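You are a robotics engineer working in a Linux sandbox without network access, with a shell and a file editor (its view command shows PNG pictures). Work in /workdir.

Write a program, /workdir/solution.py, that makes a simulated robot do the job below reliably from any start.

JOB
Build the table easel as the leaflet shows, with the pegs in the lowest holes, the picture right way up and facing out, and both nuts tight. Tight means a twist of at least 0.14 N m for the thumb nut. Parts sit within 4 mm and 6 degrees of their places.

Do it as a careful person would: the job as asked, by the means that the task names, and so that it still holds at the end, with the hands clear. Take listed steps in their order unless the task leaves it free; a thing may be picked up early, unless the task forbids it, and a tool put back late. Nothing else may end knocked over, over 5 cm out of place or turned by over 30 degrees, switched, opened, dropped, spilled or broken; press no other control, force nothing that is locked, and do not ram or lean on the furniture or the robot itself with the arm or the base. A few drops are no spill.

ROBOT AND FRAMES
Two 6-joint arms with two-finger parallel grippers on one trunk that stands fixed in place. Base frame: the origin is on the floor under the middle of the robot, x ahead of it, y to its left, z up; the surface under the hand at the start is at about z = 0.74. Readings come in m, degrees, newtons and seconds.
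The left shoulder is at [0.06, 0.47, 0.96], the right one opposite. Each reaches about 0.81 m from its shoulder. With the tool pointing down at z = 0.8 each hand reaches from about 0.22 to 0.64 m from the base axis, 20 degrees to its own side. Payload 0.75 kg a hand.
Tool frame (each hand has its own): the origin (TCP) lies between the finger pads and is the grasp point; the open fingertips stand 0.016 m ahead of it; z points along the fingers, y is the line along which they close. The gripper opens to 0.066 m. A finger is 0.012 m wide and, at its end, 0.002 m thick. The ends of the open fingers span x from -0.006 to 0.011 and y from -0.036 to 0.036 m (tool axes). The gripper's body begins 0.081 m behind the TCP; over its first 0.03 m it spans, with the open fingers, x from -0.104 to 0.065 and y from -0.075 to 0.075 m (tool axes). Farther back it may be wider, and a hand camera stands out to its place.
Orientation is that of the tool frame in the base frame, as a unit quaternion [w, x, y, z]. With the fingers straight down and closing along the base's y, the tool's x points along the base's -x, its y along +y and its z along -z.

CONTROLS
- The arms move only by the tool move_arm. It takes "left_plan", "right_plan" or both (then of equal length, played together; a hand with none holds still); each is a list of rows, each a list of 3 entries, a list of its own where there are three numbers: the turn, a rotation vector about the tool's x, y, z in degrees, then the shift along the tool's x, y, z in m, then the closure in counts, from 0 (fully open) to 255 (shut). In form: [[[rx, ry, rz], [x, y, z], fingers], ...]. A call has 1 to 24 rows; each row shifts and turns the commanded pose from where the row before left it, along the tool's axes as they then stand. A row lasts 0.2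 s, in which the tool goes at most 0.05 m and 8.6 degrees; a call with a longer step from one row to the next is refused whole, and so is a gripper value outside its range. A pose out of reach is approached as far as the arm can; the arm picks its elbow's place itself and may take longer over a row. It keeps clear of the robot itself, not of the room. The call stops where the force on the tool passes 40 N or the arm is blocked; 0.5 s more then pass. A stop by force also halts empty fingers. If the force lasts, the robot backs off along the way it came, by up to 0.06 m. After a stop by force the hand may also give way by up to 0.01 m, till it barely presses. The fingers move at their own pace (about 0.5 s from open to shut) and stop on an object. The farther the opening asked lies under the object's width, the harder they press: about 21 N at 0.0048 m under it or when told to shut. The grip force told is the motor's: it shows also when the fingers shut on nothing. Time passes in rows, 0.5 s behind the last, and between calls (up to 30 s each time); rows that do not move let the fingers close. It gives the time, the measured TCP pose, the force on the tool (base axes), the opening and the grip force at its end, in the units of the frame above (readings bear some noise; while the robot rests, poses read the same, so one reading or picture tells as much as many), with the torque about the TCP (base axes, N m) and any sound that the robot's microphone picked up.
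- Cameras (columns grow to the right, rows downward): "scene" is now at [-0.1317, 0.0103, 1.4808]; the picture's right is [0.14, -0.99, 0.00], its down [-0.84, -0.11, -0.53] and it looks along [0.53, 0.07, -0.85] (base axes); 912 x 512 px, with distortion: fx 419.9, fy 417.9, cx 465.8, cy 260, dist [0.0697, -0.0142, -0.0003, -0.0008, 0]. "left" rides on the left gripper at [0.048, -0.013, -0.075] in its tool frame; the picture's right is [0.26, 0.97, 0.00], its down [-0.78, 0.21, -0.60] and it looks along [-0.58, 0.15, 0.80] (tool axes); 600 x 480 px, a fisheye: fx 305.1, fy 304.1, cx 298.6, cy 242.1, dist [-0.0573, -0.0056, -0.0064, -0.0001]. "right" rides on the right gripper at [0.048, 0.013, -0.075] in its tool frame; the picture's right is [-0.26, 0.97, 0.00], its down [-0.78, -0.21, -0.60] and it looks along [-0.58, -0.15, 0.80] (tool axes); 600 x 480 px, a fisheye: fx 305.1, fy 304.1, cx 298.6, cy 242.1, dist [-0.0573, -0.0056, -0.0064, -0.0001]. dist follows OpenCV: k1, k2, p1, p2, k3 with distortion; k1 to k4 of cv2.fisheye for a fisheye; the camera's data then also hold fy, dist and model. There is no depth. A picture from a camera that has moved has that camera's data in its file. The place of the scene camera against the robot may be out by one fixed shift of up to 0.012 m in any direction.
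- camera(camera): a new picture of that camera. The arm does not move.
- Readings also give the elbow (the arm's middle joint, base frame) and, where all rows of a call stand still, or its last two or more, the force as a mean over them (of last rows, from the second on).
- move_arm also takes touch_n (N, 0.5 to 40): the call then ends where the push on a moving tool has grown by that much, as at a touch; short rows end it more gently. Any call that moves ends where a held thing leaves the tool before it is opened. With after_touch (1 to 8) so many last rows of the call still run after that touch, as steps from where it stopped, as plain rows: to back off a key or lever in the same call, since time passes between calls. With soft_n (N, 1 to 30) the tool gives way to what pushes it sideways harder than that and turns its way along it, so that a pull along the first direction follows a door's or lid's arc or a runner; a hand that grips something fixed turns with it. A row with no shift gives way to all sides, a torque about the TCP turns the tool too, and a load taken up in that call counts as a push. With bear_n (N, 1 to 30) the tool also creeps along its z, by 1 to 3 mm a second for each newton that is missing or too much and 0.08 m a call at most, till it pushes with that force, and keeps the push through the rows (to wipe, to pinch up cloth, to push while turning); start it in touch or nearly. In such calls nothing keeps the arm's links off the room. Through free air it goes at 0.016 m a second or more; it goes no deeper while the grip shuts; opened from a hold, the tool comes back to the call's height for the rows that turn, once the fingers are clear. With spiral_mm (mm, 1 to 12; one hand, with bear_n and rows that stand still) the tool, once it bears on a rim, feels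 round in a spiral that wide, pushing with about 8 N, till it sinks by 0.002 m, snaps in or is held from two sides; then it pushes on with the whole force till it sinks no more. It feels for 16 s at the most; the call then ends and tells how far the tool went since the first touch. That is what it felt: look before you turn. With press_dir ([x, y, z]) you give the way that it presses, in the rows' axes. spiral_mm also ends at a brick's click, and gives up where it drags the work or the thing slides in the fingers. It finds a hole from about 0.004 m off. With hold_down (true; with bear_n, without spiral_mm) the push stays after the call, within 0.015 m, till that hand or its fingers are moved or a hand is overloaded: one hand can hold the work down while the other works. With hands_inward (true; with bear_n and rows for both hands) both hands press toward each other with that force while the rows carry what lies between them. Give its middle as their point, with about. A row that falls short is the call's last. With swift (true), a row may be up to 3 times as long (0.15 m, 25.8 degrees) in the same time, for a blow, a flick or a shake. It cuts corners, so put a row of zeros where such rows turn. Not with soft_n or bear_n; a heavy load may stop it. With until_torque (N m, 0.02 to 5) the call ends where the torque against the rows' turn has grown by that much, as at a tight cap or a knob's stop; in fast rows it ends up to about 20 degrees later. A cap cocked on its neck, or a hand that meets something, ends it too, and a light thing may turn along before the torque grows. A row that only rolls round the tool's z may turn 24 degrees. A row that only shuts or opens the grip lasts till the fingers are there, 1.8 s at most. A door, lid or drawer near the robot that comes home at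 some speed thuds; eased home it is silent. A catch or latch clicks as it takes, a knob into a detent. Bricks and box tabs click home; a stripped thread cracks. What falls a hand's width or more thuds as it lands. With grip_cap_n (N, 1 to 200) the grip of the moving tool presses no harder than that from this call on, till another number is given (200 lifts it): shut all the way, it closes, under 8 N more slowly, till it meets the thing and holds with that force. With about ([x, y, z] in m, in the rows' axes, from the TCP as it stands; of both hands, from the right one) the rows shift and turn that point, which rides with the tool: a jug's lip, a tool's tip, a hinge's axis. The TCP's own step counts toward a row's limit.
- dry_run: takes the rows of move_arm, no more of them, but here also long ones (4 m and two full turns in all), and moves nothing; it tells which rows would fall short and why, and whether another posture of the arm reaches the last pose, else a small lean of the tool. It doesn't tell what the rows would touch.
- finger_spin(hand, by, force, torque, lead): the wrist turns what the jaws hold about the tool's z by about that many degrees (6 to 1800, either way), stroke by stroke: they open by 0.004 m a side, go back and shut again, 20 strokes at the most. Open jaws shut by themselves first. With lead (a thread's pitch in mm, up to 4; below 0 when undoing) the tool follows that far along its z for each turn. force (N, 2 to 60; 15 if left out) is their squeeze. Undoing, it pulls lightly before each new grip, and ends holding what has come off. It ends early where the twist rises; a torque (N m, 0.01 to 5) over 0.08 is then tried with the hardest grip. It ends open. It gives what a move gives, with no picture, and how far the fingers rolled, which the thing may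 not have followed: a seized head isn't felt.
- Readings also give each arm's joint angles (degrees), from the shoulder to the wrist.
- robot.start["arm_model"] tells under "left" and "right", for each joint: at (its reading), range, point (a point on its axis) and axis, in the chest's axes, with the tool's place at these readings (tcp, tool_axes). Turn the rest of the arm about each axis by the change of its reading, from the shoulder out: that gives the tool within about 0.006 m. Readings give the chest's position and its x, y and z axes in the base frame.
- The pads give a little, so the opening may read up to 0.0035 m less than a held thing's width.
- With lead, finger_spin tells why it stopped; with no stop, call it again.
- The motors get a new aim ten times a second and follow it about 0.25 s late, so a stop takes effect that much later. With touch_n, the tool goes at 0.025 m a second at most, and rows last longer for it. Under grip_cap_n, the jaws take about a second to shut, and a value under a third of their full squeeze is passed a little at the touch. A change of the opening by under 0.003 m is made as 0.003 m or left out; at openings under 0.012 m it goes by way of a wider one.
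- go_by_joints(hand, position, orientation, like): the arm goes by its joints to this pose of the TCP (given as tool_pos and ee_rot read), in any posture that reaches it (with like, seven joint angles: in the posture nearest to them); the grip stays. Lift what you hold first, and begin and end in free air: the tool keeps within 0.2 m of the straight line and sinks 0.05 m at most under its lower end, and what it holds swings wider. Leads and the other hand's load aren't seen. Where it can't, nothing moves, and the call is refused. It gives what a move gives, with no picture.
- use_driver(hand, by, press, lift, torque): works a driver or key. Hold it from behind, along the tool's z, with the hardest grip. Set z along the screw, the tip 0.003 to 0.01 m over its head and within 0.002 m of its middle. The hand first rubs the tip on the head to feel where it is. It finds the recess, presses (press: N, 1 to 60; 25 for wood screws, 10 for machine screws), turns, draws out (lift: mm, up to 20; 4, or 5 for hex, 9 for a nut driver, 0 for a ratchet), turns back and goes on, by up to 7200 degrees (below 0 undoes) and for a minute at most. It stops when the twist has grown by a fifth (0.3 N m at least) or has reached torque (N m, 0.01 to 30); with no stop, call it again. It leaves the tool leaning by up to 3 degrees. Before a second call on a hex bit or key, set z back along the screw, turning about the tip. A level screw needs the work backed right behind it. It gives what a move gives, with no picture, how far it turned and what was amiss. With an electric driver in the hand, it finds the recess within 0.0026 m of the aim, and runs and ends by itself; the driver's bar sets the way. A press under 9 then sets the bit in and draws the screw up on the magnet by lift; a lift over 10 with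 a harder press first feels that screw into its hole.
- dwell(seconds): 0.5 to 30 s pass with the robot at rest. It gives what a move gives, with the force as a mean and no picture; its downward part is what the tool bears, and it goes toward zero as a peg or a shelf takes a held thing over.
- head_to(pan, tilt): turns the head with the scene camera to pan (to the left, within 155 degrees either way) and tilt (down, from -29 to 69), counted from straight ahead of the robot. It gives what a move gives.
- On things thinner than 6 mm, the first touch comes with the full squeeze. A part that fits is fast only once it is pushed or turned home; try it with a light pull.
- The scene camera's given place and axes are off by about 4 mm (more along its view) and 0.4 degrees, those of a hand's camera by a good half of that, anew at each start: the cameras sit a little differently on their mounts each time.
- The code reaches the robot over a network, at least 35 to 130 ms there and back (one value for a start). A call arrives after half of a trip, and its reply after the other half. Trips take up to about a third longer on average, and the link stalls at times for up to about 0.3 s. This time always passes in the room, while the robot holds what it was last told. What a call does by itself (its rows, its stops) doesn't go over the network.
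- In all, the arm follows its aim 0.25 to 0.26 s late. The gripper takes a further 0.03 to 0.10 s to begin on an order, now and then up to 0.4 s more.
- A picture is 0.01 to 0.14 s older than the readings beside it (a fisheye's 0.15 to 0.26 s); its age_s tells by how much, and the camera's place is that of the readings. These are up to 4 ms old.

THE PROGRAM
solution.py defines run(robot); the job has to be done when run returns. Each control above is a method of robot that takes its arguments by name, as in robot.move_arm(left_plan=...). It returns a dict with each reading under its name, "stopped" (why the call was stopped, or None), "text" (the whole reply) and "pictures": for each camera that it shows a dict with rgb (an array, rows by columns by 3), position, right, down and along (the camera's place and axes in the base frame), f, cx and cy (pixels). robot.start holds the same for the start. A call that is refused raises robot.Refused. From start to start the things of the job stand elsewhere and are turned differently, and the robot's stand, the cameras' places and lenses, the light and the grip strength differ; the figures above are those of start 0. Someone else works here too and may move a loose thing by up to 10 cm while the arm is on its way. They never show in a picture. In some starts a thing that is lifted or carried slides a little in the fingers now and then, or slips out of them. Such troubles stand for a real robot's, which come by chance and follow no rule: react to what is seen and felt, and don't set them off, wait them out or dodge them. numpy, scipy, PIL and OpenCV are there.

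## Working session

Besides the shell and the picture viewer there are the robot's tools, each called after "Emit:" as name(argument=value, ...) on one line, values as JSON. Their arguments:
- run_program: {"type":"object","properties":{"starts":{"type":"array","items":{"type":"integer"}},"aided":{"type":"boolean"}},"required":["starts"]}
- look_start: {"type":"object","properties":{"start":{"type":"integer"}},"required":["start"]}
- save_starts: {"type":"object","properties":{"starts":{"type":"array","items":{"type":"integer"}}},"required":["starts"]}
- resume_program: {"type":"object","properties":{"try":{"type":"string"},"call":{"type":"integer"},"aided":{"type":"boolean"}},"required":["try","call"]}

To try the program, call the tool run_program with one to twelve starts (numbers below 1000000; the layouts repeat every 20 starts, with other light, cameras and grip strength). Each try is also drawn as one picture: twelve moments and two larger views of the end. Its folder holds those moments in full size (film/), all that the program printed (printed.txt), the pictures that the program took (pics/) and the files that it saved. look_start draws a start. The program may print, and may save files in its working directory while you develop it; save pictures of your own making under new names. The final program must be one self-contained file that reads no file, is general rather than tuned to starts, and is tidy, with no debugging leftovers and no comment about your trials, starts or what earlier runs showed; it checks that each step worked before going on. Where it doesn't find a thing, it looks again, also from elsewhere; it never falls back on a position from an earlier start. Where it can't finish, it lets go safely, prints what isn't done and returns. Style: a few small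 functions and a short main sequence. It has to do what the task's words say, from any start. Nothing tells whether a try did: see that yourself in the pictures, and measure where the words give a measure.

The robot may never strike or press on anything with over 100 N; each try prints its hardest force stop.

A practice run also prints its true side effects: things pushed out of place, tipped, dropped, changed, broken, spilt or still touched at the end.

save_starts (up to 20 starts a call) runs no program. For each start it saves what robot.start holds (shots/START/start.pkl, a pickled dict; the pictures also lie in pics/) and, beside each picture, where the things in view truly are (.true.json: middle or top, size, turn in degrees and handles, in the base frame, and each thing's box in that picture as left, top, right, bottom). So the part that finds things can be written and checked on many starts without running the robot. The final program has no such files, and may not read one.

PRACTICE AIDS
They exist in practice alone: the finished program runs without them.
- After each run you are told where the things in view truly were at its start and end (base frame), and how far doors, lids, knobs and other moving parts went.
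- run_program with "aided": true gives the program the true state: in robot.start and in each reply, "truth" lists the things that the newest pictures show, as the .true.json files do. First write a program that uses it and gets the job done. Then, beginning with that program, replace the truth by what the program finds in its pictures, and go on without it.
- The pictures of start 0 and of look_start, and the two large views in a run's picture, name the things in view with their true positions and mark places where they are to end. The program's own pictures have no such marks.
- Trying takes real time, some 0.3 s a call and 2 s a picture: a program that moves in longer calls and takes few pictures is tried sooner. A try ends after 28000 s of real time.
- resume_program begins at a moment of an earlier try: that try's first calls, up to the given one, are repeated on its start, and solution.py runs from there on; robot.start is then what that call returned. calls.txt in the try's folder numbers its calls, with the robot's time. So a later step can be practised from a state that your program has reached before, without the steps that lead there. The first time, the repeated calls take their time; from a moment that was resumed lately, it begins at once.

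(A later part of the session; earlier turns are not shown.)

```bash
cd /workdir; ls; wc -l src/*.py dev/*.py; cat src/a_geo.py src/b_shapes.py
```

```text
dev
layouts.txt
pics
runs
shots
solution.py
src
start0
v
   101 src/a_geo.py
    95 src/b_shapes.py
   209 src/c_see.py
   222 src/d_move.py
    81 src/e_world.py
   107 src/f_find.py
    97 src/g_plan.py
    79 src/h_hand.py
   111 src/i_fit.py
    30 dev/base.py
     6 dev/build.py
    93 dev/cal.py
     9 dev/cal2.py
     8 dev/cal3.py
    18 dev/dbg.py
    12 dev/f1.py
    19 dev/f2.py
    25 dev/f3.py
    15 dev/f4.py
     8 dev/f5.py
     8 dev/g1.py
    39 dev/g2.py
     6 dev/g3.py
    59 dev/hooks.py
    17 dev/k2.py
    21 dev/k3.py
    16 dev/k4.py
    16 dev/kcal.py
    40 dev/kin.py
    11 dev/l1.py
     9 dev/l2.py
    21 dev/l3.py
     4 dev/lib.py
     4 dev/m1.py
    14 dev/m2.py
    33 dev/mv.py
    24 dev/p1.py
     5 dev/s1.py
    17 dev/s2.py
    26 dev/s3.py
     4 dev/s4.py
    17 dev/s5.py
    10 dev/t1.py
    45 dev/t2.py
    49 dev/tools.py
    79 dev/vis0.py
    26 dev/x1.py
    54 dev/x2.py
    20 dev/x3.py
    28 dev/x4.py
    20 dev/x5.py
    16 dev/x6.py
    20 dev/x7.py
  2123 total
"""Builds the table easel with two arms.

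Lengths are in mm and angles in degrees. Every part, link and camera is a Frame whose pose is
refined by matching its model's edges to the pictures; this also calibrates the arms.
"""
from collections import namedtuple
from contextlib import suppress
from functools import cached_property
from itertools import product

import cv2
import numpy as np
from scipy.spatial import ConvexHull
from scipy.spatial.transform import Rotation

inv, norm = np.linalg.inv, np.linalg.norm
X, Y, Z = np.eye(3)
RAD = np.pi / 180
rng = np.random.default_rng(0)


class Trouble(Exception):
    """A step did not work."""


# ---------------------------------------------------------------- geometry

def pose(shift=(0, 0, 0), spin=(0, 0, 0)):
    T = np.eye(4)
    T[:3, :3] = cv2.Rodrigues(np.asarray(spin, float) * RAD)[0]
    T[:3, 3] = shift
    return T


def turn(spin):
    return pose(spin=spin)


def spin_of(T):
    return Rotation.from_matrix(T[:3, :3]).as_rotvec() / RAD


def at(T, points):
    return np.asarray(points, float) @ T[:3, :3].T + T[:3, 3]


def unit(v):
    return v / norm(v, axis=-1, keepdims=True)


def aimed(origin, z, y):
    """The pose at origin with this z axis and a y axis as near as can be to the given one."""
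    T = pose(origin)
    z = unit(np.asarray(z, float))
    x = unit(np.cross(y, z))
    T[:3, :3] = np.c_[x, np.cross(z, x), z]
    return T


def line(A, B, pace):
    """Poses on the straight way from A to B, at most pace mm (or half as many degrees) apart."""
    spin, shift = spin_of(inv(A) @ B), B[:3, 3] - A[:3, 3]
    n = int(max(norm(shift), 2 * norm(spin)) / pace) + 1
    return [pose(shift * k / n) @ A @ turn(spin * k / n) for k in range(1, n + 1)]


# ---------------------------------------------------------------- kinematics

LINKS = [((0, 0, 0), Z), ((0, 0, 0), Y), ((59.55, 0, 300), Y), ((0, 0, 300), Z), ((0, 0, 0), Y), ((0, 0, 199.7), Z)]
LOW, HIGH = np.array([[-120, -60, 8, -168, 10, -168], [120, 66, 150, 168, 121, 168]], float)


def chain(shoulder, q):
    """The poses of an arm's six links; the last is the tool."""
    poses = [shoulder]
    for (offset, axis), angle in zip(LINKS, q):
        poses.append(poses[-1] @ pose(offset, axis * angle))
    return poses[1:]


def jacobian(poses, point):
    """How a point of the tool shifts, and how the tool turns, with each joint."""
    axes = np.array([T[:3, :3] @ axis for T, (_, axis) in zip(poses, LINKS)])
    return np.cross(axes, [point - T[:3, 3] for T in poses]).T * RAD, axes.T


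def inverse(T):
    """Joint angles (elbow up, wrist unflipped) for a tool pose in the shoulder's frame, or None."""
    (upper, _), (fore, _), (hand, _) = LINKS[2], LINKS[3], LINKS[5]
    wrist, a, b = T[:3, 3] - hand[2] * T[:3, 2], norm(upper), fore[2]
    cosine = (wrist @ wrist - a * a - b * b) / (2 * a * b)
    if abs(cosine) > 1:
        return None
    bend, crank = np.arccos(cosine), np.arctan2(upper[0], upper[2])
    lean = np.arctan2(np.hypot(*wrist[:2]), wrist[2]) - np.arctan2(b * np.sin(bend), a + b * cosine)
    q = np.array([np.arctan2(wrist[1], wrist[0]), lean - crank, bend + crank]) / RAD
    R = (turn(Z * q[0]) @ turn(Y * (q[1] + q[2]))).T @ T
    wrist = np.arctan2([R[1, 2], np.hypot(R[0, 2], R[1, 2]), R[2, 1]], [R[0, 2], R[2, 2], -R[2, 0]])
    return np.r_[q, wrist / RAD]


# ---------------------------------------------------------------- shapes

def box(x, y, z):
    return np.array(list(product(x, y, z)), float)


def ring(radius, z, n=24):
    angle = (np.arange(n) + 0.5) * 2 * np.pi / n
    return np.c_[radius * np.cos(angle), radius * np.sin(angle), np.full(n, z)]


def drum(radius, z0, z1, n=24):
    return np.vstack([ring(radius, z0, n), ring(radius, z1, n)])


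def square(side, z):
    return ring(side / 2 ** 0.5, z, 4)


def pair(points, y=60):
    return [points + Y * y, points - Y * y]


class Shape:
    """Convex solids and the outlines of their holes, sampled along the edges."""

    def __init__(self, solids, holes=(), spacing=3.0):
        self.solids, edges = [], []
        for corners in solids:
            hull = ConvexHull(corners)
            self.solids.append(np.unique(hull.equations.round(4), axis=0))
            for f, g in ((f, g) for f, row in enumerate(hull.neighbors) for g in row if g > f):
                ends = corners[np.intersect1d(hull.simplices[f], hull.simplices[g])]
                if hull.equations[f, :3] @ hull.equations[g, :3] < 0.999:
                    edges.append((*ends, *hull.equations[[f, g], :3], 0))
        for rim in holes:
            normal = unit(np.cross(rim[1] - rim[0], rim[2] - rim[1]))
            edges += [(a, b, normal, normal, 1) for a, b in zip(rim, np.roll(rim, 1, 0))]
        samples = []
        for a, b, left, right, hole in edges:
            n = max(1, round(norm(b - a) * (1 + hole) / spacing))
            samples += [(a + (b - a) * (k + 0.5) / n, unit(b - a), left, right, X * hole) for k in range(n)]
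        self.points, self.along, self.left, self.right, hole = np.array(samples).transpose(1, 0, 2)
        self.hole = hole[:, 0] > 0
        self.rounded = ((self.left * self.right).sum(1) > 0.8) & ~self.hole
        self.bare = sum((self.points @ s[:, :3].T + s[:, 3]).max(1) < 0.2 for s in self.solids) == 1
        self.corners = np.vstack(solids)
        self.probes = np.vstack([self.points[::2], self.corners])
        self.middle = (self.corners.min(0) + self.corners.max(0)) / 2

    def outline(self, eye):
        """Which samples lie on an edge that faces the eye."""
        sight = unit(eye - self.points)
        a, b = (sight * self.left).sum(1), (sight * self.right).sum(1)
        return self.bare & np.where(self.rounded, a * b < 0, np.maximum(a, b) > 0.02 + 0.23 * self.hole)


def finger(side, levels):
    """A piece of a finger from its cross sections (z, x range, y range)."""
    return np.vstack([box(x, np.multiply(y, side), [z]) for z, x, y in levels])


BEAM = pose((16.3, 0, 51.4), Y * 8)
MORTISE_DEPTH, PEG_HOLE, SHOULDER, STUD_TIP = 37.1, 66.8, 250.4, 272.0
BASE = Shape(pair(box((-115, 115), (-10, 10), (0, 29.3)), 100.2)
             + [box((-110, -50), (-90.2, 90.2), (2, 20.7)), box((85.6, 110), (-90.2, 90.2), (4.5, 23.4)),
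                at(BEAM, box((-20, 20), (-90.2, 90.2), (-45.5, 0)))],
             [ring(23.4, 20.7) - X * 80] + [at(BEAM, rim) for rim in pair(square(16.9, 0))])
UPRIGHT = Shape([np.vstack([square(16, 0), square(16, 238.4), square(9.6, SHOULDER)]), drum(2.9, SHOULDER, STUD_TIP, 12)],
                [at(pose(Z * (PEG_HOLE + 25 * k), Y * face), ring(3.2, 8, 12)) for k in range(3) for face in (90, -90)])
PEG = Shape([drum(7.6, 0, 18), drum(2.7, -25, 0, 12)], spacing=2)
LEDGE = Shape([box((-36.8, 16.2), (-105, 105), (0, 16)), box((-36.8, -30.4), (-105, 105), (16, 25))],
              pair(square(17.5, 16)) + pair(square(17.5, 0)[::-1]))
CLAMP = Shape([box((-33, 16), (-85, 85), (0, 13.5)), box((-33, -27), (-85, 85), (-6.5, 0))],
              pair(square(17.5, 13.5)) + pair(square(17.5, 0)[::-1]))
RAIL = Shape([box((-11, 11), (-80, 80), (0, 12))], pair(ring(4.2, 12, 12)) + pair(ring(4.2, 0, 12)[::-1]))
CANVAS = Shape([box((-7.5, 7.5), (-89, 89), (0, 127))])
NUT = Shape([drum(13.9, 5, 15), drum(8.1, 0, 5)], [ring(3.25, 15, 12), ring(3.25, 0, 12)[::-1]], spacing=2)
POT = Shape([np.vstack([ring(21.1, 0), ring(23.3, 46)])])
BOARD = Shape([box((-160, 160), (-400, 400), (-9, 0)), box((37, 53), (265, 365), (0.5, 40))]
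              + [box((x - 6, x + 6), (145, 235), (0.5, 12)) for x in (60, -80)]
              + [box((x - 3.8, x + 3.8), (-325, -205), (0.5, 14)) for x in (112.3, 137.7)]
              + [rest - Y * 265 for rest in pair(box((45.7, 74.3), (-6, 6), (0.5, 9)), 35)], spacing=5)
TIP, KNUCKLE = (16.4, (-1.4, 9.1), (0, 0.6)), (-38, (-20.2, 19.7), (5.1, 25.3))
FINGERS = [Shape([finger(side, [TIP, KNUCKLE])]) for side in (1, -1)]
KNUCKLES = [Shape([finger(side, [KNUCKLE, (-46, (-24, 27), (5, 28)), (-60, (-26, 29), (6, 28))]),
                   finger(side, [(-60, (-18, 20), (5.5, 26)), (-74, (-18, 20), (5.5, 26))])], spacing=8) for side in (1, -1)]
PALM = Shape([box((-24, 27), (-76, 76), (-106, -74)), drum(38, -232, -106, 8),
              np.vstack([box([-90], (-28, 28), [-91]), box([-108], (-28, 28), (-108, -125)),
                         box((-75, -25), (-28, 28), [-142]), box([-25], (-28, 28), [-106])])], spacing=10)
STALK = Shape([box((27, 64), (-11, 11), (-94, -68))], spacing=8)
UPPER_ARM = Shape([box((-30, 60), (-30, 30), (0, 320))], spacing=20)
FOREARM = Shape([box((-28, 28), (-32, 32), (0, 300))], spacing=15)
```

```bash
cd /workdir; cat src/c_see.py src/d_move.py
```

```text
# ---------------------------------------------------------------- estimation

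class Frame:
    """A pose relative to a parent. All frames share one vector of errors and its covariance."""
    every, error, cov = [], np.zeros(0), np.zeros((0, 0))

    def __init__(self, parent, nominal, sigma=0, shape=None):
        self.slot, self.shape = slice(len(Frame.error), len(Frame.error) + 6), shape
        Frame.every.append(self)
        Frame.error, Frame.cov = np.pad(Frame.error, (0, 6)), np.pad(Frame.cov, (0, 6))
        self.put(parent, nominal, sigma)

    def put(self, parent, nominal, sigma):
        self.parent, self.nominal = parent, nominal
        self.forget(0, sigma)

    def lay(self, parent, nominal, sigma):
        """The same, with sigma along the parent's axes and about the shape's middle."""
        self.put(parent, nominal, 0)
        back, middle = nominal[:3, :3].T, self.shape.middle
        root = np.block([[back, np.cross(middle, back.T).T * RAD], [np.zeros((3, 3)), back]]) * sigma
        Frame.cov[self.slot, self.slot] = root @ root.T

    def forget(self, kept, sigma):
        """Keeps only this share of what is known about the frame's error."""
        Frame.error[self.slot] *= kept
        Frame.cov[self.slot] *= kept
        Frame.cov[:, self.slot] *= kept
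        self.loosen(np.multiply(sigma, (1 - kept ** 2) ** 0.5))

    def loosen(self, sigma):
        Frame.cov[self.slot, self.slot] += np.diag(np.ones(6) * np.square(sigma))

    @property
    def offset(self):
        return pose(*Frame.error[self.slot].reshape(2, 3))

    @property
    def T(self):
        return (self.parent.T if self.parent else np.eye(4)) @ self.nominal @ self.offset

    def lever(self):
        """The frame's shift (at the world's origin) and spin for a unit of each error."""
        lever = self.parent.lever() if self.parent else np.zeros((6, len(Frame.error)))
        R, origin = self.T[:3, :3], self.T[:3, 3]
        lever[:, self.slot] = np.block([[R, np.cross(origin, R.T).T * RAD], [np.zeros((3, 3)), R]])
        return lever


def planes(placed):
    """The faces of (shape, pose) pairs in the world, and where each solid's faces begin."""
    solids = [faces @ inv(T) for shape, T in placed for faces in shape.solids]
    return np.vstack(solids).astype(np.float32), np.cumsum([0] + [len(s) for s in solids[:-1]])


def hidden(points, eye, faces, starts):
    """Which points have a solid between them and the eye."""
    a = (faces @ np.r_[eye, 1] + 0.4)[:, None].astype(np.float32)
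    b = faces[:, :3] @ points.T.astype(np.float32) + faces[:, 3:] + 0.4
    crossing = a / (a - b + 1e-9)
    enter = np.maximum.reduceat(np.where(a > 0, np.where(b < 0, crossing, 2), 0), starts)
    leave = np.minimum.reduceat(np.where((a <= 0) & (b > 0), crossing, 1), starts)
    return (enter < leave).any(0)


def camera_pose(picture):
    return aimed(np.multiply(picture["position"], 1000), picture["along"], picture["down"])


class View:
    """A picture, with the camera that took it and the robot's links that may block it."""

    def __init__(self, picture, eye, blockers):
        self.picture, self.eye, self.blockers, self.fixed = picture, eye, blockers, None
        self.size, self.maps = np.array(picture["rgb"].shape[1::-1]), {}

    @cached_property
    def image(self):
        return cv2.GaussianBlur((self.picture["rgb"].astype(np.float32) / 255) ** 1.8, (0, 0), 0.7)

    def fix(self):
        """Keeps the view usable after the arms have moved."""
        self.fixed = self.eye.T, [(link.shape, link.T) for link in self.blockers]
        return self

    @property
    def T(self):
        return self.fixed[0] if self.fixed else self.eye.T

    def project(self, points):
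        p, (x, y, z) = self.picture, np.moveaxis(at(inv(self.T), points), -1, 0)
        d, r = p["dist"], np.hypot(x, y) + 1e-9
        angle = np.minimum(np.arctan2(r, z), 1.3)
        if p.get("model") == "fisheye":
            scale = angle * np.polyval([*d[::-1], 1], angle ** 2) / r
        else:
            scale = np.tan(angle) * np.polyval([d[4], d[1], d[0], 1], np.tan(angle) ** 2) / r
        return np.stack([p["f"] * x * scale + p["cx"], p["fy"] * y * scale + p["cy"]], -1)

    def shows(self, points, others):
        """Which points are in the picture and not hidden by the robot or the other (shape, pose) pairs."""
        pixels, T = self.project(points), self.T
        ok = ((pixels > 4) & (pixels < self.size - 5)).all(1) & (unit(points - T[:3, 3]) @ T[:3, 2] > 0.55)
        links = self.fixed[1] if self.fixed else [(link.shape, link.T) for link in self.blockers]
        ok[ok] = ~hidden(points[ok], T[:3, 3], *planes(links + others))
        return ok

    def edges(self, bodies, scene):
        """For each body in view, the indices of its visible edge samples."""
        others, found = [(body.shape, body.T) for body in scene], {}
        facing = [np.flatnonzero(body.shape.outline(at(inv(body.T), self.T[:3, 3]))) for body in bodies]
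        shown = self.shows(np.vstack([at(b.T, b.shape.points[k]) for b, k in zip(bodies, facing)]), others)
        for body, k, ok in zip(bodies, facing, np.split(shown, np.cumsum([len(k) for k in facing]))):
            if ok.sum() > 4:
                found[body] = k[ok]
        return found

    def predict(self, body, k):
        """Pixels of edge samples, the edges' normals, and how the pixels move with the errors."""
        T = body.T
        points = at(T, body.shape.points[k])
        pixels = self.project(points)
        slope = np.stack([self.project(points + 0.01 * axis) - pixels for axis in (X, Y, Z)], 2) * 100
        normals = unit(np.einsum("nij,nj->ni", slope, body.shape.along[k] @ T[:3, :3].T))[:, ::-1] * (1, -1)
        lever = body.lever() - (0 if self.fixed else self.eye.lever())
        return pixels, normals, np.concatenate([slope, np.cross(points[:, None], slope) * RAD], 2), lever

    def nearest_edges(self, pixels, normals, reach):
        """How far along each normal the nearest clear edge lies, and how clear it is (0 to 1)."""
        across, colours = np.arange(-reach - 1.5, reach + 2)[:, None] * normals[:, None], 0
        for aside in (-1.2, 0, 1.2):
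            spots = ((pixels + aside * normals[:, ::-1] * (1, -1))[:, None] + across).astype(np.float32)
            colours = colours + cv2.remap(self.image, spots, None, cv2.INTER_LINEAR, borderMode=cv2.BORDER_REPLICATE) / 3
        rise = norm(np.diff(colours, axis=1), axis=2)
        a, b, c = rise[:, :-2], rise[:, 1:-1], rise[:, 2:]
        offset = np.arange(-reach, reach + 1) + np.clip(0.5 * (a - c) / np.minimum(a - 2 * b + c, -1e-6), -0.5, 0.5)
        contrast = b / (colours[:, 1:-2] + colours[:, 2:-1] + 0.01).mean(2) ** 0.45
        clear = np.where((b >= a) & (b > c) & (contrast > 0.013), contrast / (contrast + 0.045), 0)
        best = np.arange(len(pixels)), (clear * np.exp(-(offset / reach) ** 2)).argmax(1)
        return offset[best], clear[best]

    def edge_strength(self, pixels, normals, blur):
        """How much stronger the edges across these normals are at these pixels than around them."""
        if blur not in self.maps:
            gx, gy = (cv2.Sobel(self.image ** 0.6, -1, *order) / 8 for order in ((1, 0), (0, 1)))
            rises = [norm(gx * np.cos(a) + gy * np.sin(a), axis=2) for a in np.arange(8, dtype=np.float32) * np.pi / 8]
            smooth = [cv2.GaussianBlur(rise / (rise + 0.03), (0, 0), blur) for rise in rises]
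            self.maps[blur] = np.stack([m - cv2.blur(m, (int(5 * blur) * 2 + 1,) * 2) for m in smooth])
        direction = np.rint(np.arctan2(normals[..., 1], normals[..., 0]) / np.pi * 8).astype(int) % 8
        u, v = np.moveaxis(np.rint(pixels).astype(int).clip(0, self.size - 1), -1, 0)
        return self.maps[blur][direction, v, u]


def search(views, bodies, scene):
    """Sets the errors to the random draw that best lays the bodies' edges on those in the pictures."""
    prior, basis = Frame.error.copy(), None
    for blur in (6, 3.5, 2, 1.2, 1.2):
        samples = []
        for view in views:
            found = view.edges(bodies, scene)
            share = 350 / len(views) / max(1, sum(map(len, found.values())))
            for body, k in found.items():
                pixels, normals, slope, lever = view.predict(body, rng.permutation(k)[:int(len(k) * share) + 1])
                samples.append((view, pixels, normals, slope @ lever))
        if not samples:
            return
        if basis is None:
            variance, axes = np.linalg.eigh(Frame.cov)
            root, motion = axes * np.sqrt(variance.clip(0)), np.vstack([s[3] for s in samples])
            _, spread, axes = np.linalg.svd(np.vstack(motion @ root) / len(motion) ** 0.5, full_matrices=False)
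            if spread[0] < 1.2:
                return
            basis, spread = root @ axes[spread > 0.4].T, spread[spread > 0.4]
            draws, best = np.zeros((1, len(spread))), 0
        if blur > 2 and blur > spread[0]:
            continue
        jitter = 1.1 if len(draws) == 1 else np.minimum(0.4, 1.3 * blur / spread) * rng.uniform(0.2, 1, (2000, 1))
        noise = rng.normal(size=(8000 if len(draws) == 1 else 2000, len(spread))) * jitter
        draws = np.vstack([draws, draws[rng.integers(len(draws), size=len(noise))] + noise])
        score = sum(view.edge_strength(pixels + np.tensordot(draws - best, motion @ basis, (1, 2)), normals, blur).sum(1)
                    for view, pixels, normals, motion in samples)
        draws = draws[np.argsort(0.004 * score.max() * (draws ** 2).sum(1) - score)[:20]]
        best = draws[0]
        Frame.error = prior + basis @ best


def fit(views, bodies, scene):
    """Updates all frames from the pictures. Gives each body's share of matched edges and their number."""
    prior = Frame.error.copy()
    search(views, bodies, scene)
    for reach in (4, 3, 2, 2):
        info, pull, tally = 0 * Frame.cov, 0 * prior, {body: np.zeros(2) for body in bodies}
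        for view in views:
            for body, k in view.edges(bodies, scene).items():
                pixels, normals, slope, lever = view.predict(body, k)
                miss, clear = view.nearest_edges(pixels, normals, reach)
                matched = (abs(miss) < reach / 2) & (clear > 0)
                tally[body] += matched.sum(), len(k)
                weight = clear / (1 + (3 * miss / reach) ** 2) * (matched.mean() > 0.3)
                weight *= min(1, 30 / (weight.sum() + 1e-9)) / (reach / 4) ** 2
                rows = np.einsum("ni,nij->nj", normals, slope)
                info += lever.T @ (rows.T * weight @ rows) @ lever
                pull += lever.T @ (rows.T @ (weight * miss))
        cov = np.linalg.solve(np.eye(len(prior)) + Frame.cov @ info, Frame.cov)
        Frame.error = prior + cov @ (pull + info @ (Frame.error - prior))
    Frame.cov = (cov + cov.T) / 2
    return {body: (hits / max(n, 1), n) for body, (hits, n) in tally.items()}


# ---------------------------------------------------------------- the arms

WOBBLE = (0.6, 0.6, 0.6, 0.12, 0.12, 0.12)
SWING = np.array([9, 9, 7, 4, 5, 3])
OPEN, PAD = 66.0, np.array([3.8, 0, 16.4])


class Obstacles:
    """A snapshot of (shape, pose) pairs to keep clear of."""

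    def __init__(self, placed):
        self.faces, self.starts = planes(placed)
        self.points = np.vstack([at(T, shape.probes) for shape, T in placed]).astype(np.float32)

    def gap(self, placed):
        """The least distance to these (shape, pose) pairs, up to 30 mm."""
        points = np.vstack([at(T, shape.probes) for shape, T in placed]).astype(np.float32)
        near = self.points[((self.points > points.min(0) - 30) & (self.points < points.max(0) + 30)).all(1)]
        return min(np.maximum.reduceat(faces[:, :3] @ spots.T + faces[:, 3:], starts).min(initial=30)
                   for spots, (faces, starts) in ((points, (self.faces, self.starts)), (near, planes(placed))))


def slack(q):
    """How many degrees the joints are from their limits and the palm from the forearm."""
    return min((q - LOW).min(), (HIGH - q).min(), HIGH[4] + 25 * np.cos(q[5] * RAD) - q[4])


class Arm:
    def __init__(self, cell, name, side):
        self.cell, self.name, self.side = cell, name, side
        self.mount = pose((60, 470 * side, 960))
        self.links = [Frame(None, self.mount, (5, 5, 2, 0.1, 0.1, 0))]
        for (_, axis), sigma, shape in zip(LINKS, (1.5, 0.8, 0.8, 4, 2, 2), (None, UPPER_ARM, FOREARM, None, None, None)):
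            self.links.append(Frame(self.links[-1], pose(), np.r_[0, 0, 0, axis * sigma], shape))
        self.hand = Frame(self.links[-1], pose(), WOBBLE, PALM)
        self.jaws = [Frame(self.hand, pose(), 0, shape) for shape in FINGERS + KNUCKLES]
        self.bulk = [self.links[2], self.links[3], self.hand] + self.jaws
        self.q, self.held, self.opening, self.trim = np.zeros(6), None, OPEN, np.zeros((2, 6))
        self.read(cell.robot.start)
        seat = inv(self.hand.T) @ camera_pose(cell.robot.start["pictures"][name])
        self.eye = Frame(self.hand, seat, (2.5, 2.5, 2.5, 0.25, 0.25, 0.25))
        self.clasp = Frame(self.hand, pose(PAD - Z * 5))
        self.stalk = Frame(self.hand, pose(Y * seat[1, 3]), 0, STALK)

    def read(self, reply):
        """Takes over the readings; the tool's position refines the rounded joint angles."""
        self.angles = reply[self.name + "_joint angles"]
        q = np.delete(self.angles, 2) * np.where([1, 0, 0, 1, 0, 1], -self.side, 1)
        poses = chain(self.mount, q)
        J, miss = jacobian(poses, poses[-1][:3, 3])[0], np.multiply(reply[self.name + "_tool_pos"], 1000) - poses[-1][:3, 3]
        q = q + J.T @ np.linalg.solve(J @ J.T + 20 * np.eye(3), miss)
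        self.hand.forget(np.exp(-norm(q - self.q) / 40), WOBBLE)
        self.q, self.width = q, reply[self.name + "_grip_width"] * 1000
        self.squeeze = reply[self.name + "_grip_force"]
        for link, (offset, axis), angle in zip(self.links[1:], LINKS, q):
            link.nominal = pose(offset, axis * angle)
        for jaw, side in zip(self.jaws, (1, -1, 1, -1)):
            jaw.nominal = pose(Y * side * self.width / 2)

    @property
    def bias(self):
        """What the joints' true angles have over their readings."""
        return np.array([Frame.error[link.slot][3:].sum() for link in self.links[1:]])

    def solve(self, T):
        """The joint readings at which the tool truly has this pose, or None."""
        q = inverse(inv(self.links[0].T) @ T @ inv(self.hand.offset))
        return None if q is None or slack(q - self.bias) < 0 else q - self.bias

    def tool(self, q):
        return chain(self.links[0].T, q + self.bias)[-1] @ self.hand.offset

    def grasper(self, T, width):
        """The (shape, pose) pairs of the hand at this pose and opening."""
        jaws = [(jaw.shape, T @ pose(Y * side * width / 2)) for jaw, side in zip(self.jaws, (1, -1, 1, -1))]
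        return [(PALM, T), (STALK, T @ self.stalk.nominal)] + jaws

    def body(self, q, width, load=None):
        """The same with the forearm, at these readings, and with a load given in the tool's frame."""
        poses = chain(self.links[0].T, q + self.bias)
        T = poses[-1] @ self.hand.offset
        return [(FOREARM, poses[2])] + self.grasper(T, width) + ([(load[0], T @ load[1])] if load else [])

    @property
    def load(self):
        return self.held and (self.held.shape, inv(self.hand.T) @ self.held.T)

    def lead(self, q, way):
        """How far the aim has to lie ahead of joints that move this way, for their sag and friction."""
        poses = chain(pose(), q * (0, 1, 1, 1, 1, 1))
        weight = 0.008 * poses[2][0, 3] + 0.011 * at(poses[5], -Z * 140)[0]
        sag = np.array([0, -0.15 * weight, -0.1, 0, 0, 0])
        friction = np.array([0.15, 0.15 + 0.17 * abs(weight), 0.4, 0.25, 0.25, 0.25])
        return sag + self.trim[0] + way * (friction + self.trim[1])

    def anchor(self):
        """Commands the present pose outright, so that the aim from which the rows count is known."""
        T = chain(self.mount, self.q + self.lead(self.q, np.zeros(6)))[-1]
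        position, (x, y, z, w) = T[:3, 3].round(1), Rotation.from_matrix(T[:3, :3]).as_quat().round(4)
        self.aim = pose(position, Rotation.from_quat([x, y, z, w]).as_rotvec() / RAD)
        self.cell.note(self.cell.robot.go_by_joints(hand=self.name, position=(position / 1000).tolist(), orientation=[w, x, y, z],
                                                    like=self.angles))

    def rows_to(self, q, way):
        """Rows that bring the aim there; they are rounded as the robot rounds them."""
        goal, rows = chain(self.mount, q + self.lead(q, way))[-1], []
        step = inv(self.aim) @ goal
        for left in range(int(max(norm(step[:3, 3]) / 45, norm(spin_of(step)) / 8)) + 1, 0, -1):
            step = inv(self.aim) @ goal
            spin, shift = (spin_of(step) / left).round(2), (step[:3, 3] / left).round(1)
            self.aim = self.aim @ pose(shift, spin)
            rows.append([spin.tolist(), (shift / 1000).tolist(), self.closure])
        return rows

    @property
    def closure(self):
        return int(np.clip(round(255 * (1 - self.opening / OPEN)), 0, 255))

    def send(self, rows, **options):
        for first in range(0, len(rows), 24):
            reply = self.cell.note(self.cell.robot.move_arm(**{self.name + "_plan": rows[first:first + 24]}, **options))
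            if reply["stopped"] or "now the measured" in reply["text"]:
                self.aim = chain(self.mount, self.q)[-1]
                raise Trouble(f"the {self.name} arm was stopped: {reply['stopped']}")

    def drive(self, path, learn=False):
        """Follows joint waypoints, one for each row. With learn, the way is free and the miss trims the lead."""
        rows, last, way = [], self.q, np.zeros(6)
        for q in path:
            moving = abs(q - last) * SWING > 0.3
            new = np.where(moving, np.sign(q - last), way)
            if len(path) > 1 and new[1] != way[1]:
                rows += self.rows_to(last, new)
            last, way = np.where(moving, q, last), new
            rows += self.rows_to(last, way)
        self.send(rows)
        if learn:
            miss = np.clip(last - self.q, -0.6, 0.6) * 0.2
            self.trim = np.clip(self.trim * 0.97 + [miss * abs(way), miss * way], -0.8, 0.8)

    def slide(self, T, pace=8, learn=False):
        """Moves the tool on a straight line."""
        path = [self.solve(P) for P in line(self.hand.T, T, pace)]
        if any(q is None for q in path):
            raise Trouble(f"the {self.name} arm does not reach")
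        self.drive(path, learn)

    def nudge(self, T, point, learn=False):
        """A short move of this point of the tool. The shoulder sticks and slips, so the other joints stand in for it."""
        q = self.solve(T)
        if q is None or norm(at(T, point) - at(self.hand.T, point)) > 12:
            return self.slide(T, learn=learn)
        poses = chain(self.mount, q)
        shift, spin = jacobian(poses, at(poses[-1], point))
        J = np.vstack([shift, spin * 0.3])
        spared = np.insert(np.linalg.lstsq(np.delete(J, 1, 1), J[:, 1], rcond=None)[0], 1, -1) * (q[1] - self.q[1])
        self.drive([q + spared * (norm(spin @ spared) < 1 and abs(spared).max() < 3)], learn)

    def settle(self, T, point, within, tries=6):
        """Moves the tool through free air till this point of it is where the pose would have it."""
        for _ in range(tries):
            if norm(at(self.hand.T, point) - at(T, point)) < within and norm(spin_of(inv(T) @ self.hand.T)) < 1.2:
                return
            self.nudge(T, point, learn=True)

    def rest(self):
        """Takes the strain off the joints, so that they do not creep."""
        self.send(self.rows_to(self.q, np.zeros(6)))

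    def grip(self, opening, force=200):
        self.opening = opening
        self.send([[[0, 0, 0], [0, 0, 0], self.closure]], grip_cap_n=force)

    def hold(self, part):
        T, self.held = part.T, part
        self.clasp.forget(0, 0)
        part.put(self.clasp, inv(self.clasp.T) @ T, 0)

    def route(self, goal):
        """Joint waypoints of a free way to the goal, from two random trees."""
        obstacles, load = self.cell.obstacles(self, self.held), self.load
        ends = [(q, obstacles.gap(self.body(q, self.width, load))) for q in (self.q, goal)]

        def free(a, b):
            for q in rng.permutation(np.linspace(a, b, int(norm((b - a) * SWING) / 14) + 2)[1:]):
                margin = min([16] + [gap - 2 + norm((q - end) * SWING) / 12 for end, gap in ends])
                if slack(q) < min(0, slack(self.q)) or obstacles.gap(self.body(q, self.width, load)) < margin:
                    return False
            return True

        trees, path = ([[self.q]], [[goal]]), [self.q, goal] if free(self.q, goal) else None
        for attempt in range(0 if path else 600):
            own, other = trees[attempt % 2], trees[1 - attempt % 2]
            stem = own[rng.integers(len(own))]
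            q = stem[-1] + rng.random() * 0.5 * (other[0][0] - stem[-1]) + rng.normal((0, -40, -20, 0, 0, 0), 70) / SWING
            if free(stem[-1], q):
                own.append(stem + [q])
                twig = min(other, key=lambda t: norm((t[-1] - q) * SWING))
                if free(q, twig[-1]):
                    path = (own[-1] + twig[::-1])[::-1 if attempt % 2 else 1]
                    break
        if not path:
            raise Trouble(f"no free way for the {self.name} arm")
        for k in range(len(path) - 2, 0, -1):
            if free(path[k - 1], path[k + 1]):
                del path[k]
        return path

    def travel(self, goal):
        if goal is None:
            raise Trouble(f"the {self.name} arm does not reach")
        path, pace = self.route(goal), 22 if self.held else 32
        self.drive([q for a, b in zip(path, path[1:]) for q in np.linspace(a, b, int(norm((b - a) * SWING) / pace) + 2)[1:]])
        self.drive([goal], learn=True)



    def visit(self, goals):
        """Goes to the first of these postures to which there is a way."""
        for goal in goals[:4]:
            with suppress(Trouble):
                return self.travel(goal)
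```

```bash
cd /workdir; cat src/e_world.py src/f_find.py src/g_plan.py
```

```text
# ---------------------------------------------------------------- the work place

PLATFORM = Shape([box((-200, 182), (-700, 700), (600, 835))] + pair(drum(85, 836, 930, 8) + X * 60, 470), spacing=25)
SURROUNDINGS = Shape([box((-200, 600), (-900, 700), (-60, -9)), box((205, 315), (-255, -115), (-9, 18)),
                      box((-200, 200), (-900, -470), (-9, 60)),
                      np.vstack([box((180, 450), (-50, 520), [-9]), box((235, 450), (-50, 520), [265])])], spacing=25)
SNUG = (0.6, 0.6, 0.2, 0.2, 0.2, 0.3)


class Cell:
    """The robot and what it knows of the things before it."""

    def __init__(self, robot):
        self.robot, self.lenses = robot, robot.start["pictures"]
        self.left, self.right = self.arms = Arm(self, "left", 1), Arm(self, "right", -1)
        self.head = Frame(None, camera_pose(self.lenses["scene"]), (6, 6, 6, 0.35, 0.35, 0.35))
        self.platform = Frame(None, pose(), 0, PLATFORM)
        self.board = board = Frame(None, pose((420, 0, 749)), (70, 50, 1, 0, 0, 2), BOARD)
        self.base = Frame(board, pose(X * 30), SNUG, BASE)
        self.uprights = [Frame(board, pose((125, y, 20), -Y * 90), 0.3, UPRIGHT) for y in (165, 215)]
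        self.pegs = [Frame(board, pose((35.5, y, 27.8), -Y * 94), (0.4, 0.4, 0.6, 1, 1.5, 0), PEG) for y in (287, 343)]
        self.clamp = Frame(board, pose((-3.5, -265, 9.5)), SNUG, CLAMP)
        self.canvas = Frame(board, pose((125, -265, 0)), SNUG, CANVAS)
        self.scene = [board, self.base, self.clamp, self.canvas] + self.uprights + self.pegs
        self.ledge, self.rail, self.pot, *self.nuts = [Frame(board, pose(), 0, s) for s in (LEDGE, RAIL, POT, NUT, NUT)]

    def note(self, reply):
        for arm in self.arms:
            arm.read(reply)
        return reply

    @property
    def easel(self):
        return [part for part in self.scene if part is self.base or part.parent is self.base]

    def other(self, arm):
        return self.right if arm is self.left else self.left

    def obstacles(self, arm, *ignored, also=()):
        """What this arm has to keep clear of; with no arm, only the things."""
        things = self.scene + [self.platform] + (self.other(arm).bulk + [self.other(arm).stalk] if arm else [])
        return Obstacles([(t.shape, t.T) for t in things if t not in ignored] + [(SURROUNDINGS, self.board.T), *also])

    def view(self, arm=None):
        """A new picture from an arm's camera or from the head."""
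        name = arm.name if arm else "scene"
        picture = self.robot.camera(camera=name)["pictures"][name]
        blockers = self.left.bulk + self.right.bulk + [a.stalk for a in self.arms if a is not arm] + [self.platform]
        return View(picture, arm.eye if arm else self.head, blockers)

    def look(self, arms, *first):
        """Takes pictures with these arms; fits the named bodies one by one, then all the others."""
        for arm in arms:
            arm.rest()
        views, seen = [self.view(arm) for arm in arms], {}
        for bodies in first + ([b for b in self.scene if not any(b in group for group in first)],):
            seen.update(fit(views, bodies, self.scene))
        self.views = [view.fix() for view in views]
        return seen

    def viewpoints(self, arm, point, distances, obstacles, margin, count):
        """Free postures from which the arm's camera has the point in the clear part of its picture."""
        seat, found = inv(arm.hand.T) @ arm.eye.T, []
        sight = inv(aimed(seat[:3, 3], (-0.33, -seat[1, 3] / 130, 0.94), Y))
        for _ in range(150 * count):
            back = unit(rng.normal(size=3) * 0.8 + Z * 0.4 + unit(arm.mount[:3, 3] - point) * 0.7)
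            q = arm.solve(aimed(point + back * rng.uniform(*distances), rng.normal(-back, 0.12), rng.normal(size=3)) @ sight)
            if back[2] > -0.1 and q is not None and slack(q) > 8 and obstacles.gap(arm.body(q, OPEN)) > margin:
                view = View(self.lenses[arm.name], None, None)
                view.fixed = arm.tool(q) @ seat, [p for p in arm.body(q, OPEN) if p[0] is not STALK] + [(b.shape, b.T) for b in self.other(arm).bulk]
                found.append((q, view))
                if len(found) == count:
                    break
        return found

    def park(self, arm):
        home = arm.solve(aimed((290, 490 * arm.side, 1010), (0.1, 0, -1), Y))
        if abs(arm.q - home).max() > 4:
            arm.travel(home)




# ---------------------------------------------------------------- finding things

FLAT = np.zeros(3)
RESTS = {BASE: [(FLAT, 0)], LEDGE: [(FLAT, 0)], CANVAS: [(FLAT, 0)], CLAMP: [(FLAT, 9.5), (Y * 7, 2.5)],
         RAIL: [(FLAT, 0), (FLAT, 9), (Y * 90, 11)], POT: [(FLAT, 0), (Y * 87, 21)], PEG: [(Y * 90, 7.6)],
         NUT: [(FLAT, 0), (X * 180, 15), (Y * 90, 13.5)],
         UPRIGHT: [(spin, height) for spin in (Y * 90, np.full(3, 69.28)) for height in (8, 20)]}


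def guesses(cell, shape, views, centre, reach):
    """Resting poses round the centre (in the board's frame), the likeliest first."""
    board, found, steps = cell.board.T, [], np.arange(-reach, reach + 1, 5.0)
    spots = np.array([(x, y, -9 * (abs(x) > 165 or abs(y) > 405)) for x in steps + centre[0] for y in steps + centre[1]])
    for spin, height in RESTS[shape]:
        round_ = shape in (POT, NUT) and not spin[1]
        for yaw in [0] if round_ else np.arange(0, 360, np.clip(500 / np.ptp(shape.corners, axis=0).max(), 4, 20)):
            T, score = pose(Z * height, Z * yaw) @ turn(spin), 0
            T = pose(-at(T, shape.middle) * (1, 1, 0)) @ T
            for view in views:
                k = np.flatnonzero(shape.outline(at(inv(board @ pose((*centre[:2], 0)) @ T), view.T[:3, 3])))
                k = k[np.linspace(0, len(k) - 1, 40).astype(int)]
                points = at(board, at(T, shape.points[k]) + spots[:, None])
                pixels = view.project(points)
                along = view.project(points + shape.along[k] @ (board @ T)[:3, :3].T) - pixels
                score += view.edge_strength(pixels, along[..., ::-1] * (1, -1), 2).mean(1)
            found += [(score[k], pose(spots[k]) @ T) for k in np.argsort(-score)[:40 if round_ else 3]]
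    return [T for _, T in sorted(found, key=lambda f: -f[0])]


def locate(cell, part, views, centre, reach):
    """Tries to make out a part round the centre, lying flat or else tilted, and puts it in the scene."""
    shape, obstacles, tried, best = part.shape, cell.obstacles(None, cell.board), [], (0.58, None, None)
    tilt = 14 if shape in (POT, NUT, PEG) else 3
    for T in guesses(cell, shape, views, centre, reach):
        if len(tried) == 8:
            break
        alike = any(norm(at(T, shape.corners) - at(old, shape.corners), axis=1).max() < 12 for old in tried)
        taken = any(norm(at(other.T, other.shape.middle) - at(cell.board.T @ T, shape.middle)) < 18 for other in cell.scene[1:])
        if not alike and not taken and obstacles.gap([(shape, cell.board.T @ pose(Z * 4) @ T)]) > -5:
            tried.append(T)
            for sigma, doubt in (((4, 4, 0.5, 0.5, 0.5, 3), 0), ((4, 4, 4, tilt, tilt, 3), 0.06)):
                part.lay(cell.board, T, sigma)
                share, count = fit(views, [part], cell.scene + [part])[part]
                if share * count / (count + 25) - doubt > best[0]:
                    best = share * count / (count + 25) - doubt, inv(cell.board.T) @ part.T, np.minimum(sigma, (1.5,) * 3 + (3, 3, 1))
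    if best[1] is not None:
        part.lay(cell.board, *best[1:])
        fit(views, [part], cell.scene + [part])
        cell.scene.append(part)
    log('locate',names(cell)[part],round(best[0],2),six(inv(cell.board.T)@part.T))
    return part in cell.scene


def seek(cell, part, centre, reach):
    """Looks for a part round the centre from ever new sides."""
    if part in cell.scene:
        cell.scene.remove(part)
    point, views = at(cell.board.T, (*centre[:2], 0)), []
    arm = min((a for a in cell.arms if not a.held), key=lambda a: norm(a.mount[:3, 3] - point))
    spots = point + rng.uniform(-reach, reach, (300, 3)) * (1, 1, 0) + Z * 8
    worth, others = np.exp(-(norm(spots - point, axis=1) / reach) ** 2), [(b.shape, b.T) for b in cell.scene]
    cell.park(cell.other(arm))
    arm.grip(OPEN)
    for _ in range(6):
        choice = cell.viewpoints(arm, rng.choice(spots, p=worth / worth.sum()), (190, 330), cell.obstacles(arm), 29, 25)
        ranked = sorted(choice, key=lambda c: -worth @ c[1].shows(spots, others) * (c[1].T[2, 3] > 900)
                        * min([norm(c[1].T[:3, 3] - view.T[:3, 3]) for view in views] + [120]))
        arm.visit([q for q, _ in ranked])
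        cell.look([arm])
        views += cell.views
        worth = worth * np.where(views[-1].shows(spots, others), 0.5, 1)
        if len(views) > 1 and locate(cell, part, views[-3:], centre, reach):
            return
    raise Trouble("a part is not to be found")


def calibrate(cell, arm):
    """Looks at the board from six unlike postures, which shows the arm's true geometry."""
    been, views = [], []
    for y, distances in zip((130, 200, 60, 300, 20, 260), [(330, 380)] * 2 + [(220, 320)] * 4):
        choice = cell.viewpoints(arm, at(cell.board.T, Y * y * arm.side), distances, cell.obstacles(arm), 29, 25)
        ranked = sorted(choice, key=lambda c: -min([norm(c[0] - old) for old in been] + [60]) * (c[1].T[2, 2] < -0.4)
                        * sum(map(len, c[1].edges(cell.scene, cell.scene).values())) ** 0.5)
        arm.visit([q for q, _ in ranked])
        been.append(arm.q)
        cell.look([arm], arm.jaws[:2])
        views += cell.views
    return views


def survey(cell):
    """Calibrates the arms and finds the parts that have no fixed place on the board."""
    fit([cell.view()], cell.scene, cell.scene)
    for arm in cell.arms:
        arm.anchor()
        cell.park(arm)
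    views = []
    for arm in cell.arms:
        views += calibrate(cell, arm)
        cell.park(arm)
    for part, centre, reach in ((cell.ledge, (-100, -265, 0), 70), (cell.rail, (60, -265, 0), 70), (cell.pot, (0, 340, 0), 150),
                                *((nut, (-50, 340, 0), 130) for nut in cell.nuts)):
        views.sort(key=lambda view: -unit(at(inv(view.T) @ cell.board.T, centre))[2])
        if not locate(cell, part, views[:3], centre, reach):
            seek(cell, part, centre, reach)


# ---------------------------------------------------------------- planning

Grasp = namedtuple("Grasp", "T width cost")


def pinches(points, closing, toward, leans, width, reach, sides=(1, -1), cost=0):
    """Grasps as tool poses in a part's frame. The fingertips pass the point by reach; the middle is best."""
    return [Grasp(aimed(point, at(turn(closing * lean), toward), closing * side) @ pose(Z * reach - PAD), width,
                  cost + abs(point[1]) / 30) for point, lean, side in product(points, leans, sides)]


TILTS = np.r_[-75:76:15, -52, 52]
GRASPS = {
    UPRIGHT: [g for closing, toward, side in ((Y, X, -1), (X, Y, 1))
              for g in pinches([Z * 100, Z * 135], closing, toward, range(-45, 46, 15), 16, 5, [side])],
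    PEG: pinches([Z * 11], Y, -Z, range(0, 91, 15), 15.2, 4),
    POT: pinches([Z * 34], Y, -Z, range(0, 61, 15), 45.5, 5) + pinches([Z * 30], Y, -Z, range(75, 121, 15), 45.5, 5, cost=2),
    NUT: pinches([Z * 11], Y, -Z, range(0, 91, 6), 27.5, 4),
    LEDGE: pinches(box([-10.3], range(-90, 91, 15), [9]), X, -Z, TILTS, 53, 3)
    + pinches(box([-10.3], (-45, 0, 45), [10]), unit(X - Z * 0.12), -Z - X * 0.12, [0], 53, 3, cost=3),
    CLAMP: pinches(box([-8.5], range(-75, 76, 15), [7]), X, -Z, TILTS, 49, 3),
    RAIL: pinches(box([0], (-30, 0, 30), [7]), X, -Z, TILTS, 22, 3) + pinches([Z * 6], Z, X, TILTS, 12, 4),
    CANVAS: pinches(box([0], (-80, -25, 0, 25, 80), [112]), X, -Z, TILTS, 15, 4),
}
ROUND = [turn(Z * angle) for angle in range(0, 360, 15)]
ALIKE = {UPRIGHT: ROUND[::12], PEG: ROUND, POT: ROUND, NUT: ROUND, LEDGE: ROUND[:1], CLAMP: ROUND[:1], CANVAS: ROUND[:1],
         RAIL: ROUND[::12] + [T @ pose(Z * 12, X * 180) for T in ROUND[::12]]}


def best_turn(arm, obstacles, shape, grasp, T, way):
    """The cost of a grasp at a part that is at T and moves by way, and the cheapest of the part's symmetries."""
    options, best = [], (np.inf, None)
    for S in ALIKE[shape]:
        tool = T @ S @ grasp.T
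        if arm.solve(tool) is not None:
            postures = [arm.solve(P) for P in (tool, tool @ pose(-Z * 35), pose(way / 2) @ tool, pose(way) @ tool)]
            if all(q is not None for q in postures):
                options.append((40 / (min(map(slack, postures)) + 1), S, postures))
    for cost, S, postures in sorted(options, key=lambda option: option[0]):
        gap = 30
        for q in postures:
            if gap > 1.5 and cost + 10 / gap < best[0]:
                gap = min(gap, obstacles.gap(arm.body(q, grasp.width + 9)))
        if gap > 1.5 and cost + 10 / gap < best[0]:
            best = cost + 10 / gap, S
    return best


def way_out(obstacles, part):
    """The straight move that frees a part: a peg leaves its hole lengthwise, all else goes up."""
    if part.shape is PEG and obstacles.gap([(PEG, part.T)]) < -2:
        return part.T[:3, 2] * 32
    return Z * 40


def meeting(giver, taker, obstacles, shape, first, second):
    """The cost of passing a part between these two grasps, and the pose in the air where that is done."""
    best = np.inf, None
    hands = Obstacles(giver.grasper(first.T, first.width + 12) + giver.grasper(first.T @ pose(-Z * 20), first.width + 12))
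    gap = min(hands.gap(taker.grasper(second.T @ pose(-Z * back), second.width + 16)) for back in (0, 20))
    for _ in range(40 if gap > 3 else 0):
        wanted = [rng.normal((0.4, -0.8 * arm.side, -0.3), 0.35) for arm in (giver, taker)]
        spot, axes = rng.uniform((240, -130, 900), (460, 130, 1130)), [first.T[:3, 2], rng.normal(second.T[:3, 2], 0.2)]
        T = aimed(spot, np.subtract(*wanted), np.add(*wanted)) @ inv(aimed(first.T[:3, 3], np.subtract(*axes), np.add(*axes)))
        postures = [(arm, arm.solve(T @ grasp.T @ pose(-Z * back))) for arm, grasp in ((giver, first), (taker, second)) for back in (0, 40)]
        if all(q is not None for _, q in postures):
            cost = 60 / (min(slack(q) for _, q in postures) + 1) + 20 / gap
            if cost < best[0] and all(obstacles.gap(arm.body(q, OPEN) + [(shape, T)]) > 25 for arm, q in postures):
                best = cost, T
    return best


def plan(cell, part, goal, way):
    """How to get a part to its goal: an (arm, grasp), or two of them and the pose where the part is passed."""
    shape, obstacles, picks, places = part.shape, cell.obstacles(None, part), {}, {}
    for arm, (k, grasp) in product(cell.arms, enumerate(GRASPS[shape])):
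        cost, S = best_turn(arm, obstacles, shape, grasp, part.T, way_out(obstacles, part))
        if S is not None:
            picks[arm, k] = Grasp(S @ grasp.T, grasp.width, cost + grasp.cost)
        cost, S = best_turn(arm, obstacles, shape, grasp, goal, way)
        if S is not None:
            places[arm, k] = grasp._replace(cost=cost + grasp.cost)
    plans = [(grasp.cost + places[key].cost, [(key[0], grasp)], None) for key, grasp in picks.items() if key in places]
    passes = [(first.cost + second.cost + 8 + rng.random(), giver, first, taker, second._replace(T=S @ second.T))
              for ((giver, _), first), ((taker, _), second) in product(picks.items(), places.items())
              if giver is not taker for S in ALIKE[shape]]
    for tried, (cost, giver, first, taker, second) in enumerate(sorted(passes, key=lambda option: option[0])[:3000]):
        if plans and (tried > 300 or cost > min(option[0] for option in plans)):
            break
        extra, T = meeting(giver, taker, obstacles, shape, first, second)
        if T is not None:
            plans.append((cost + extra, [(giver, first), (taker, second)], T))
    if not plans:
        raise Trouble("no grasp serves")
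    return min(plans, key=lambda option: option[0])
```

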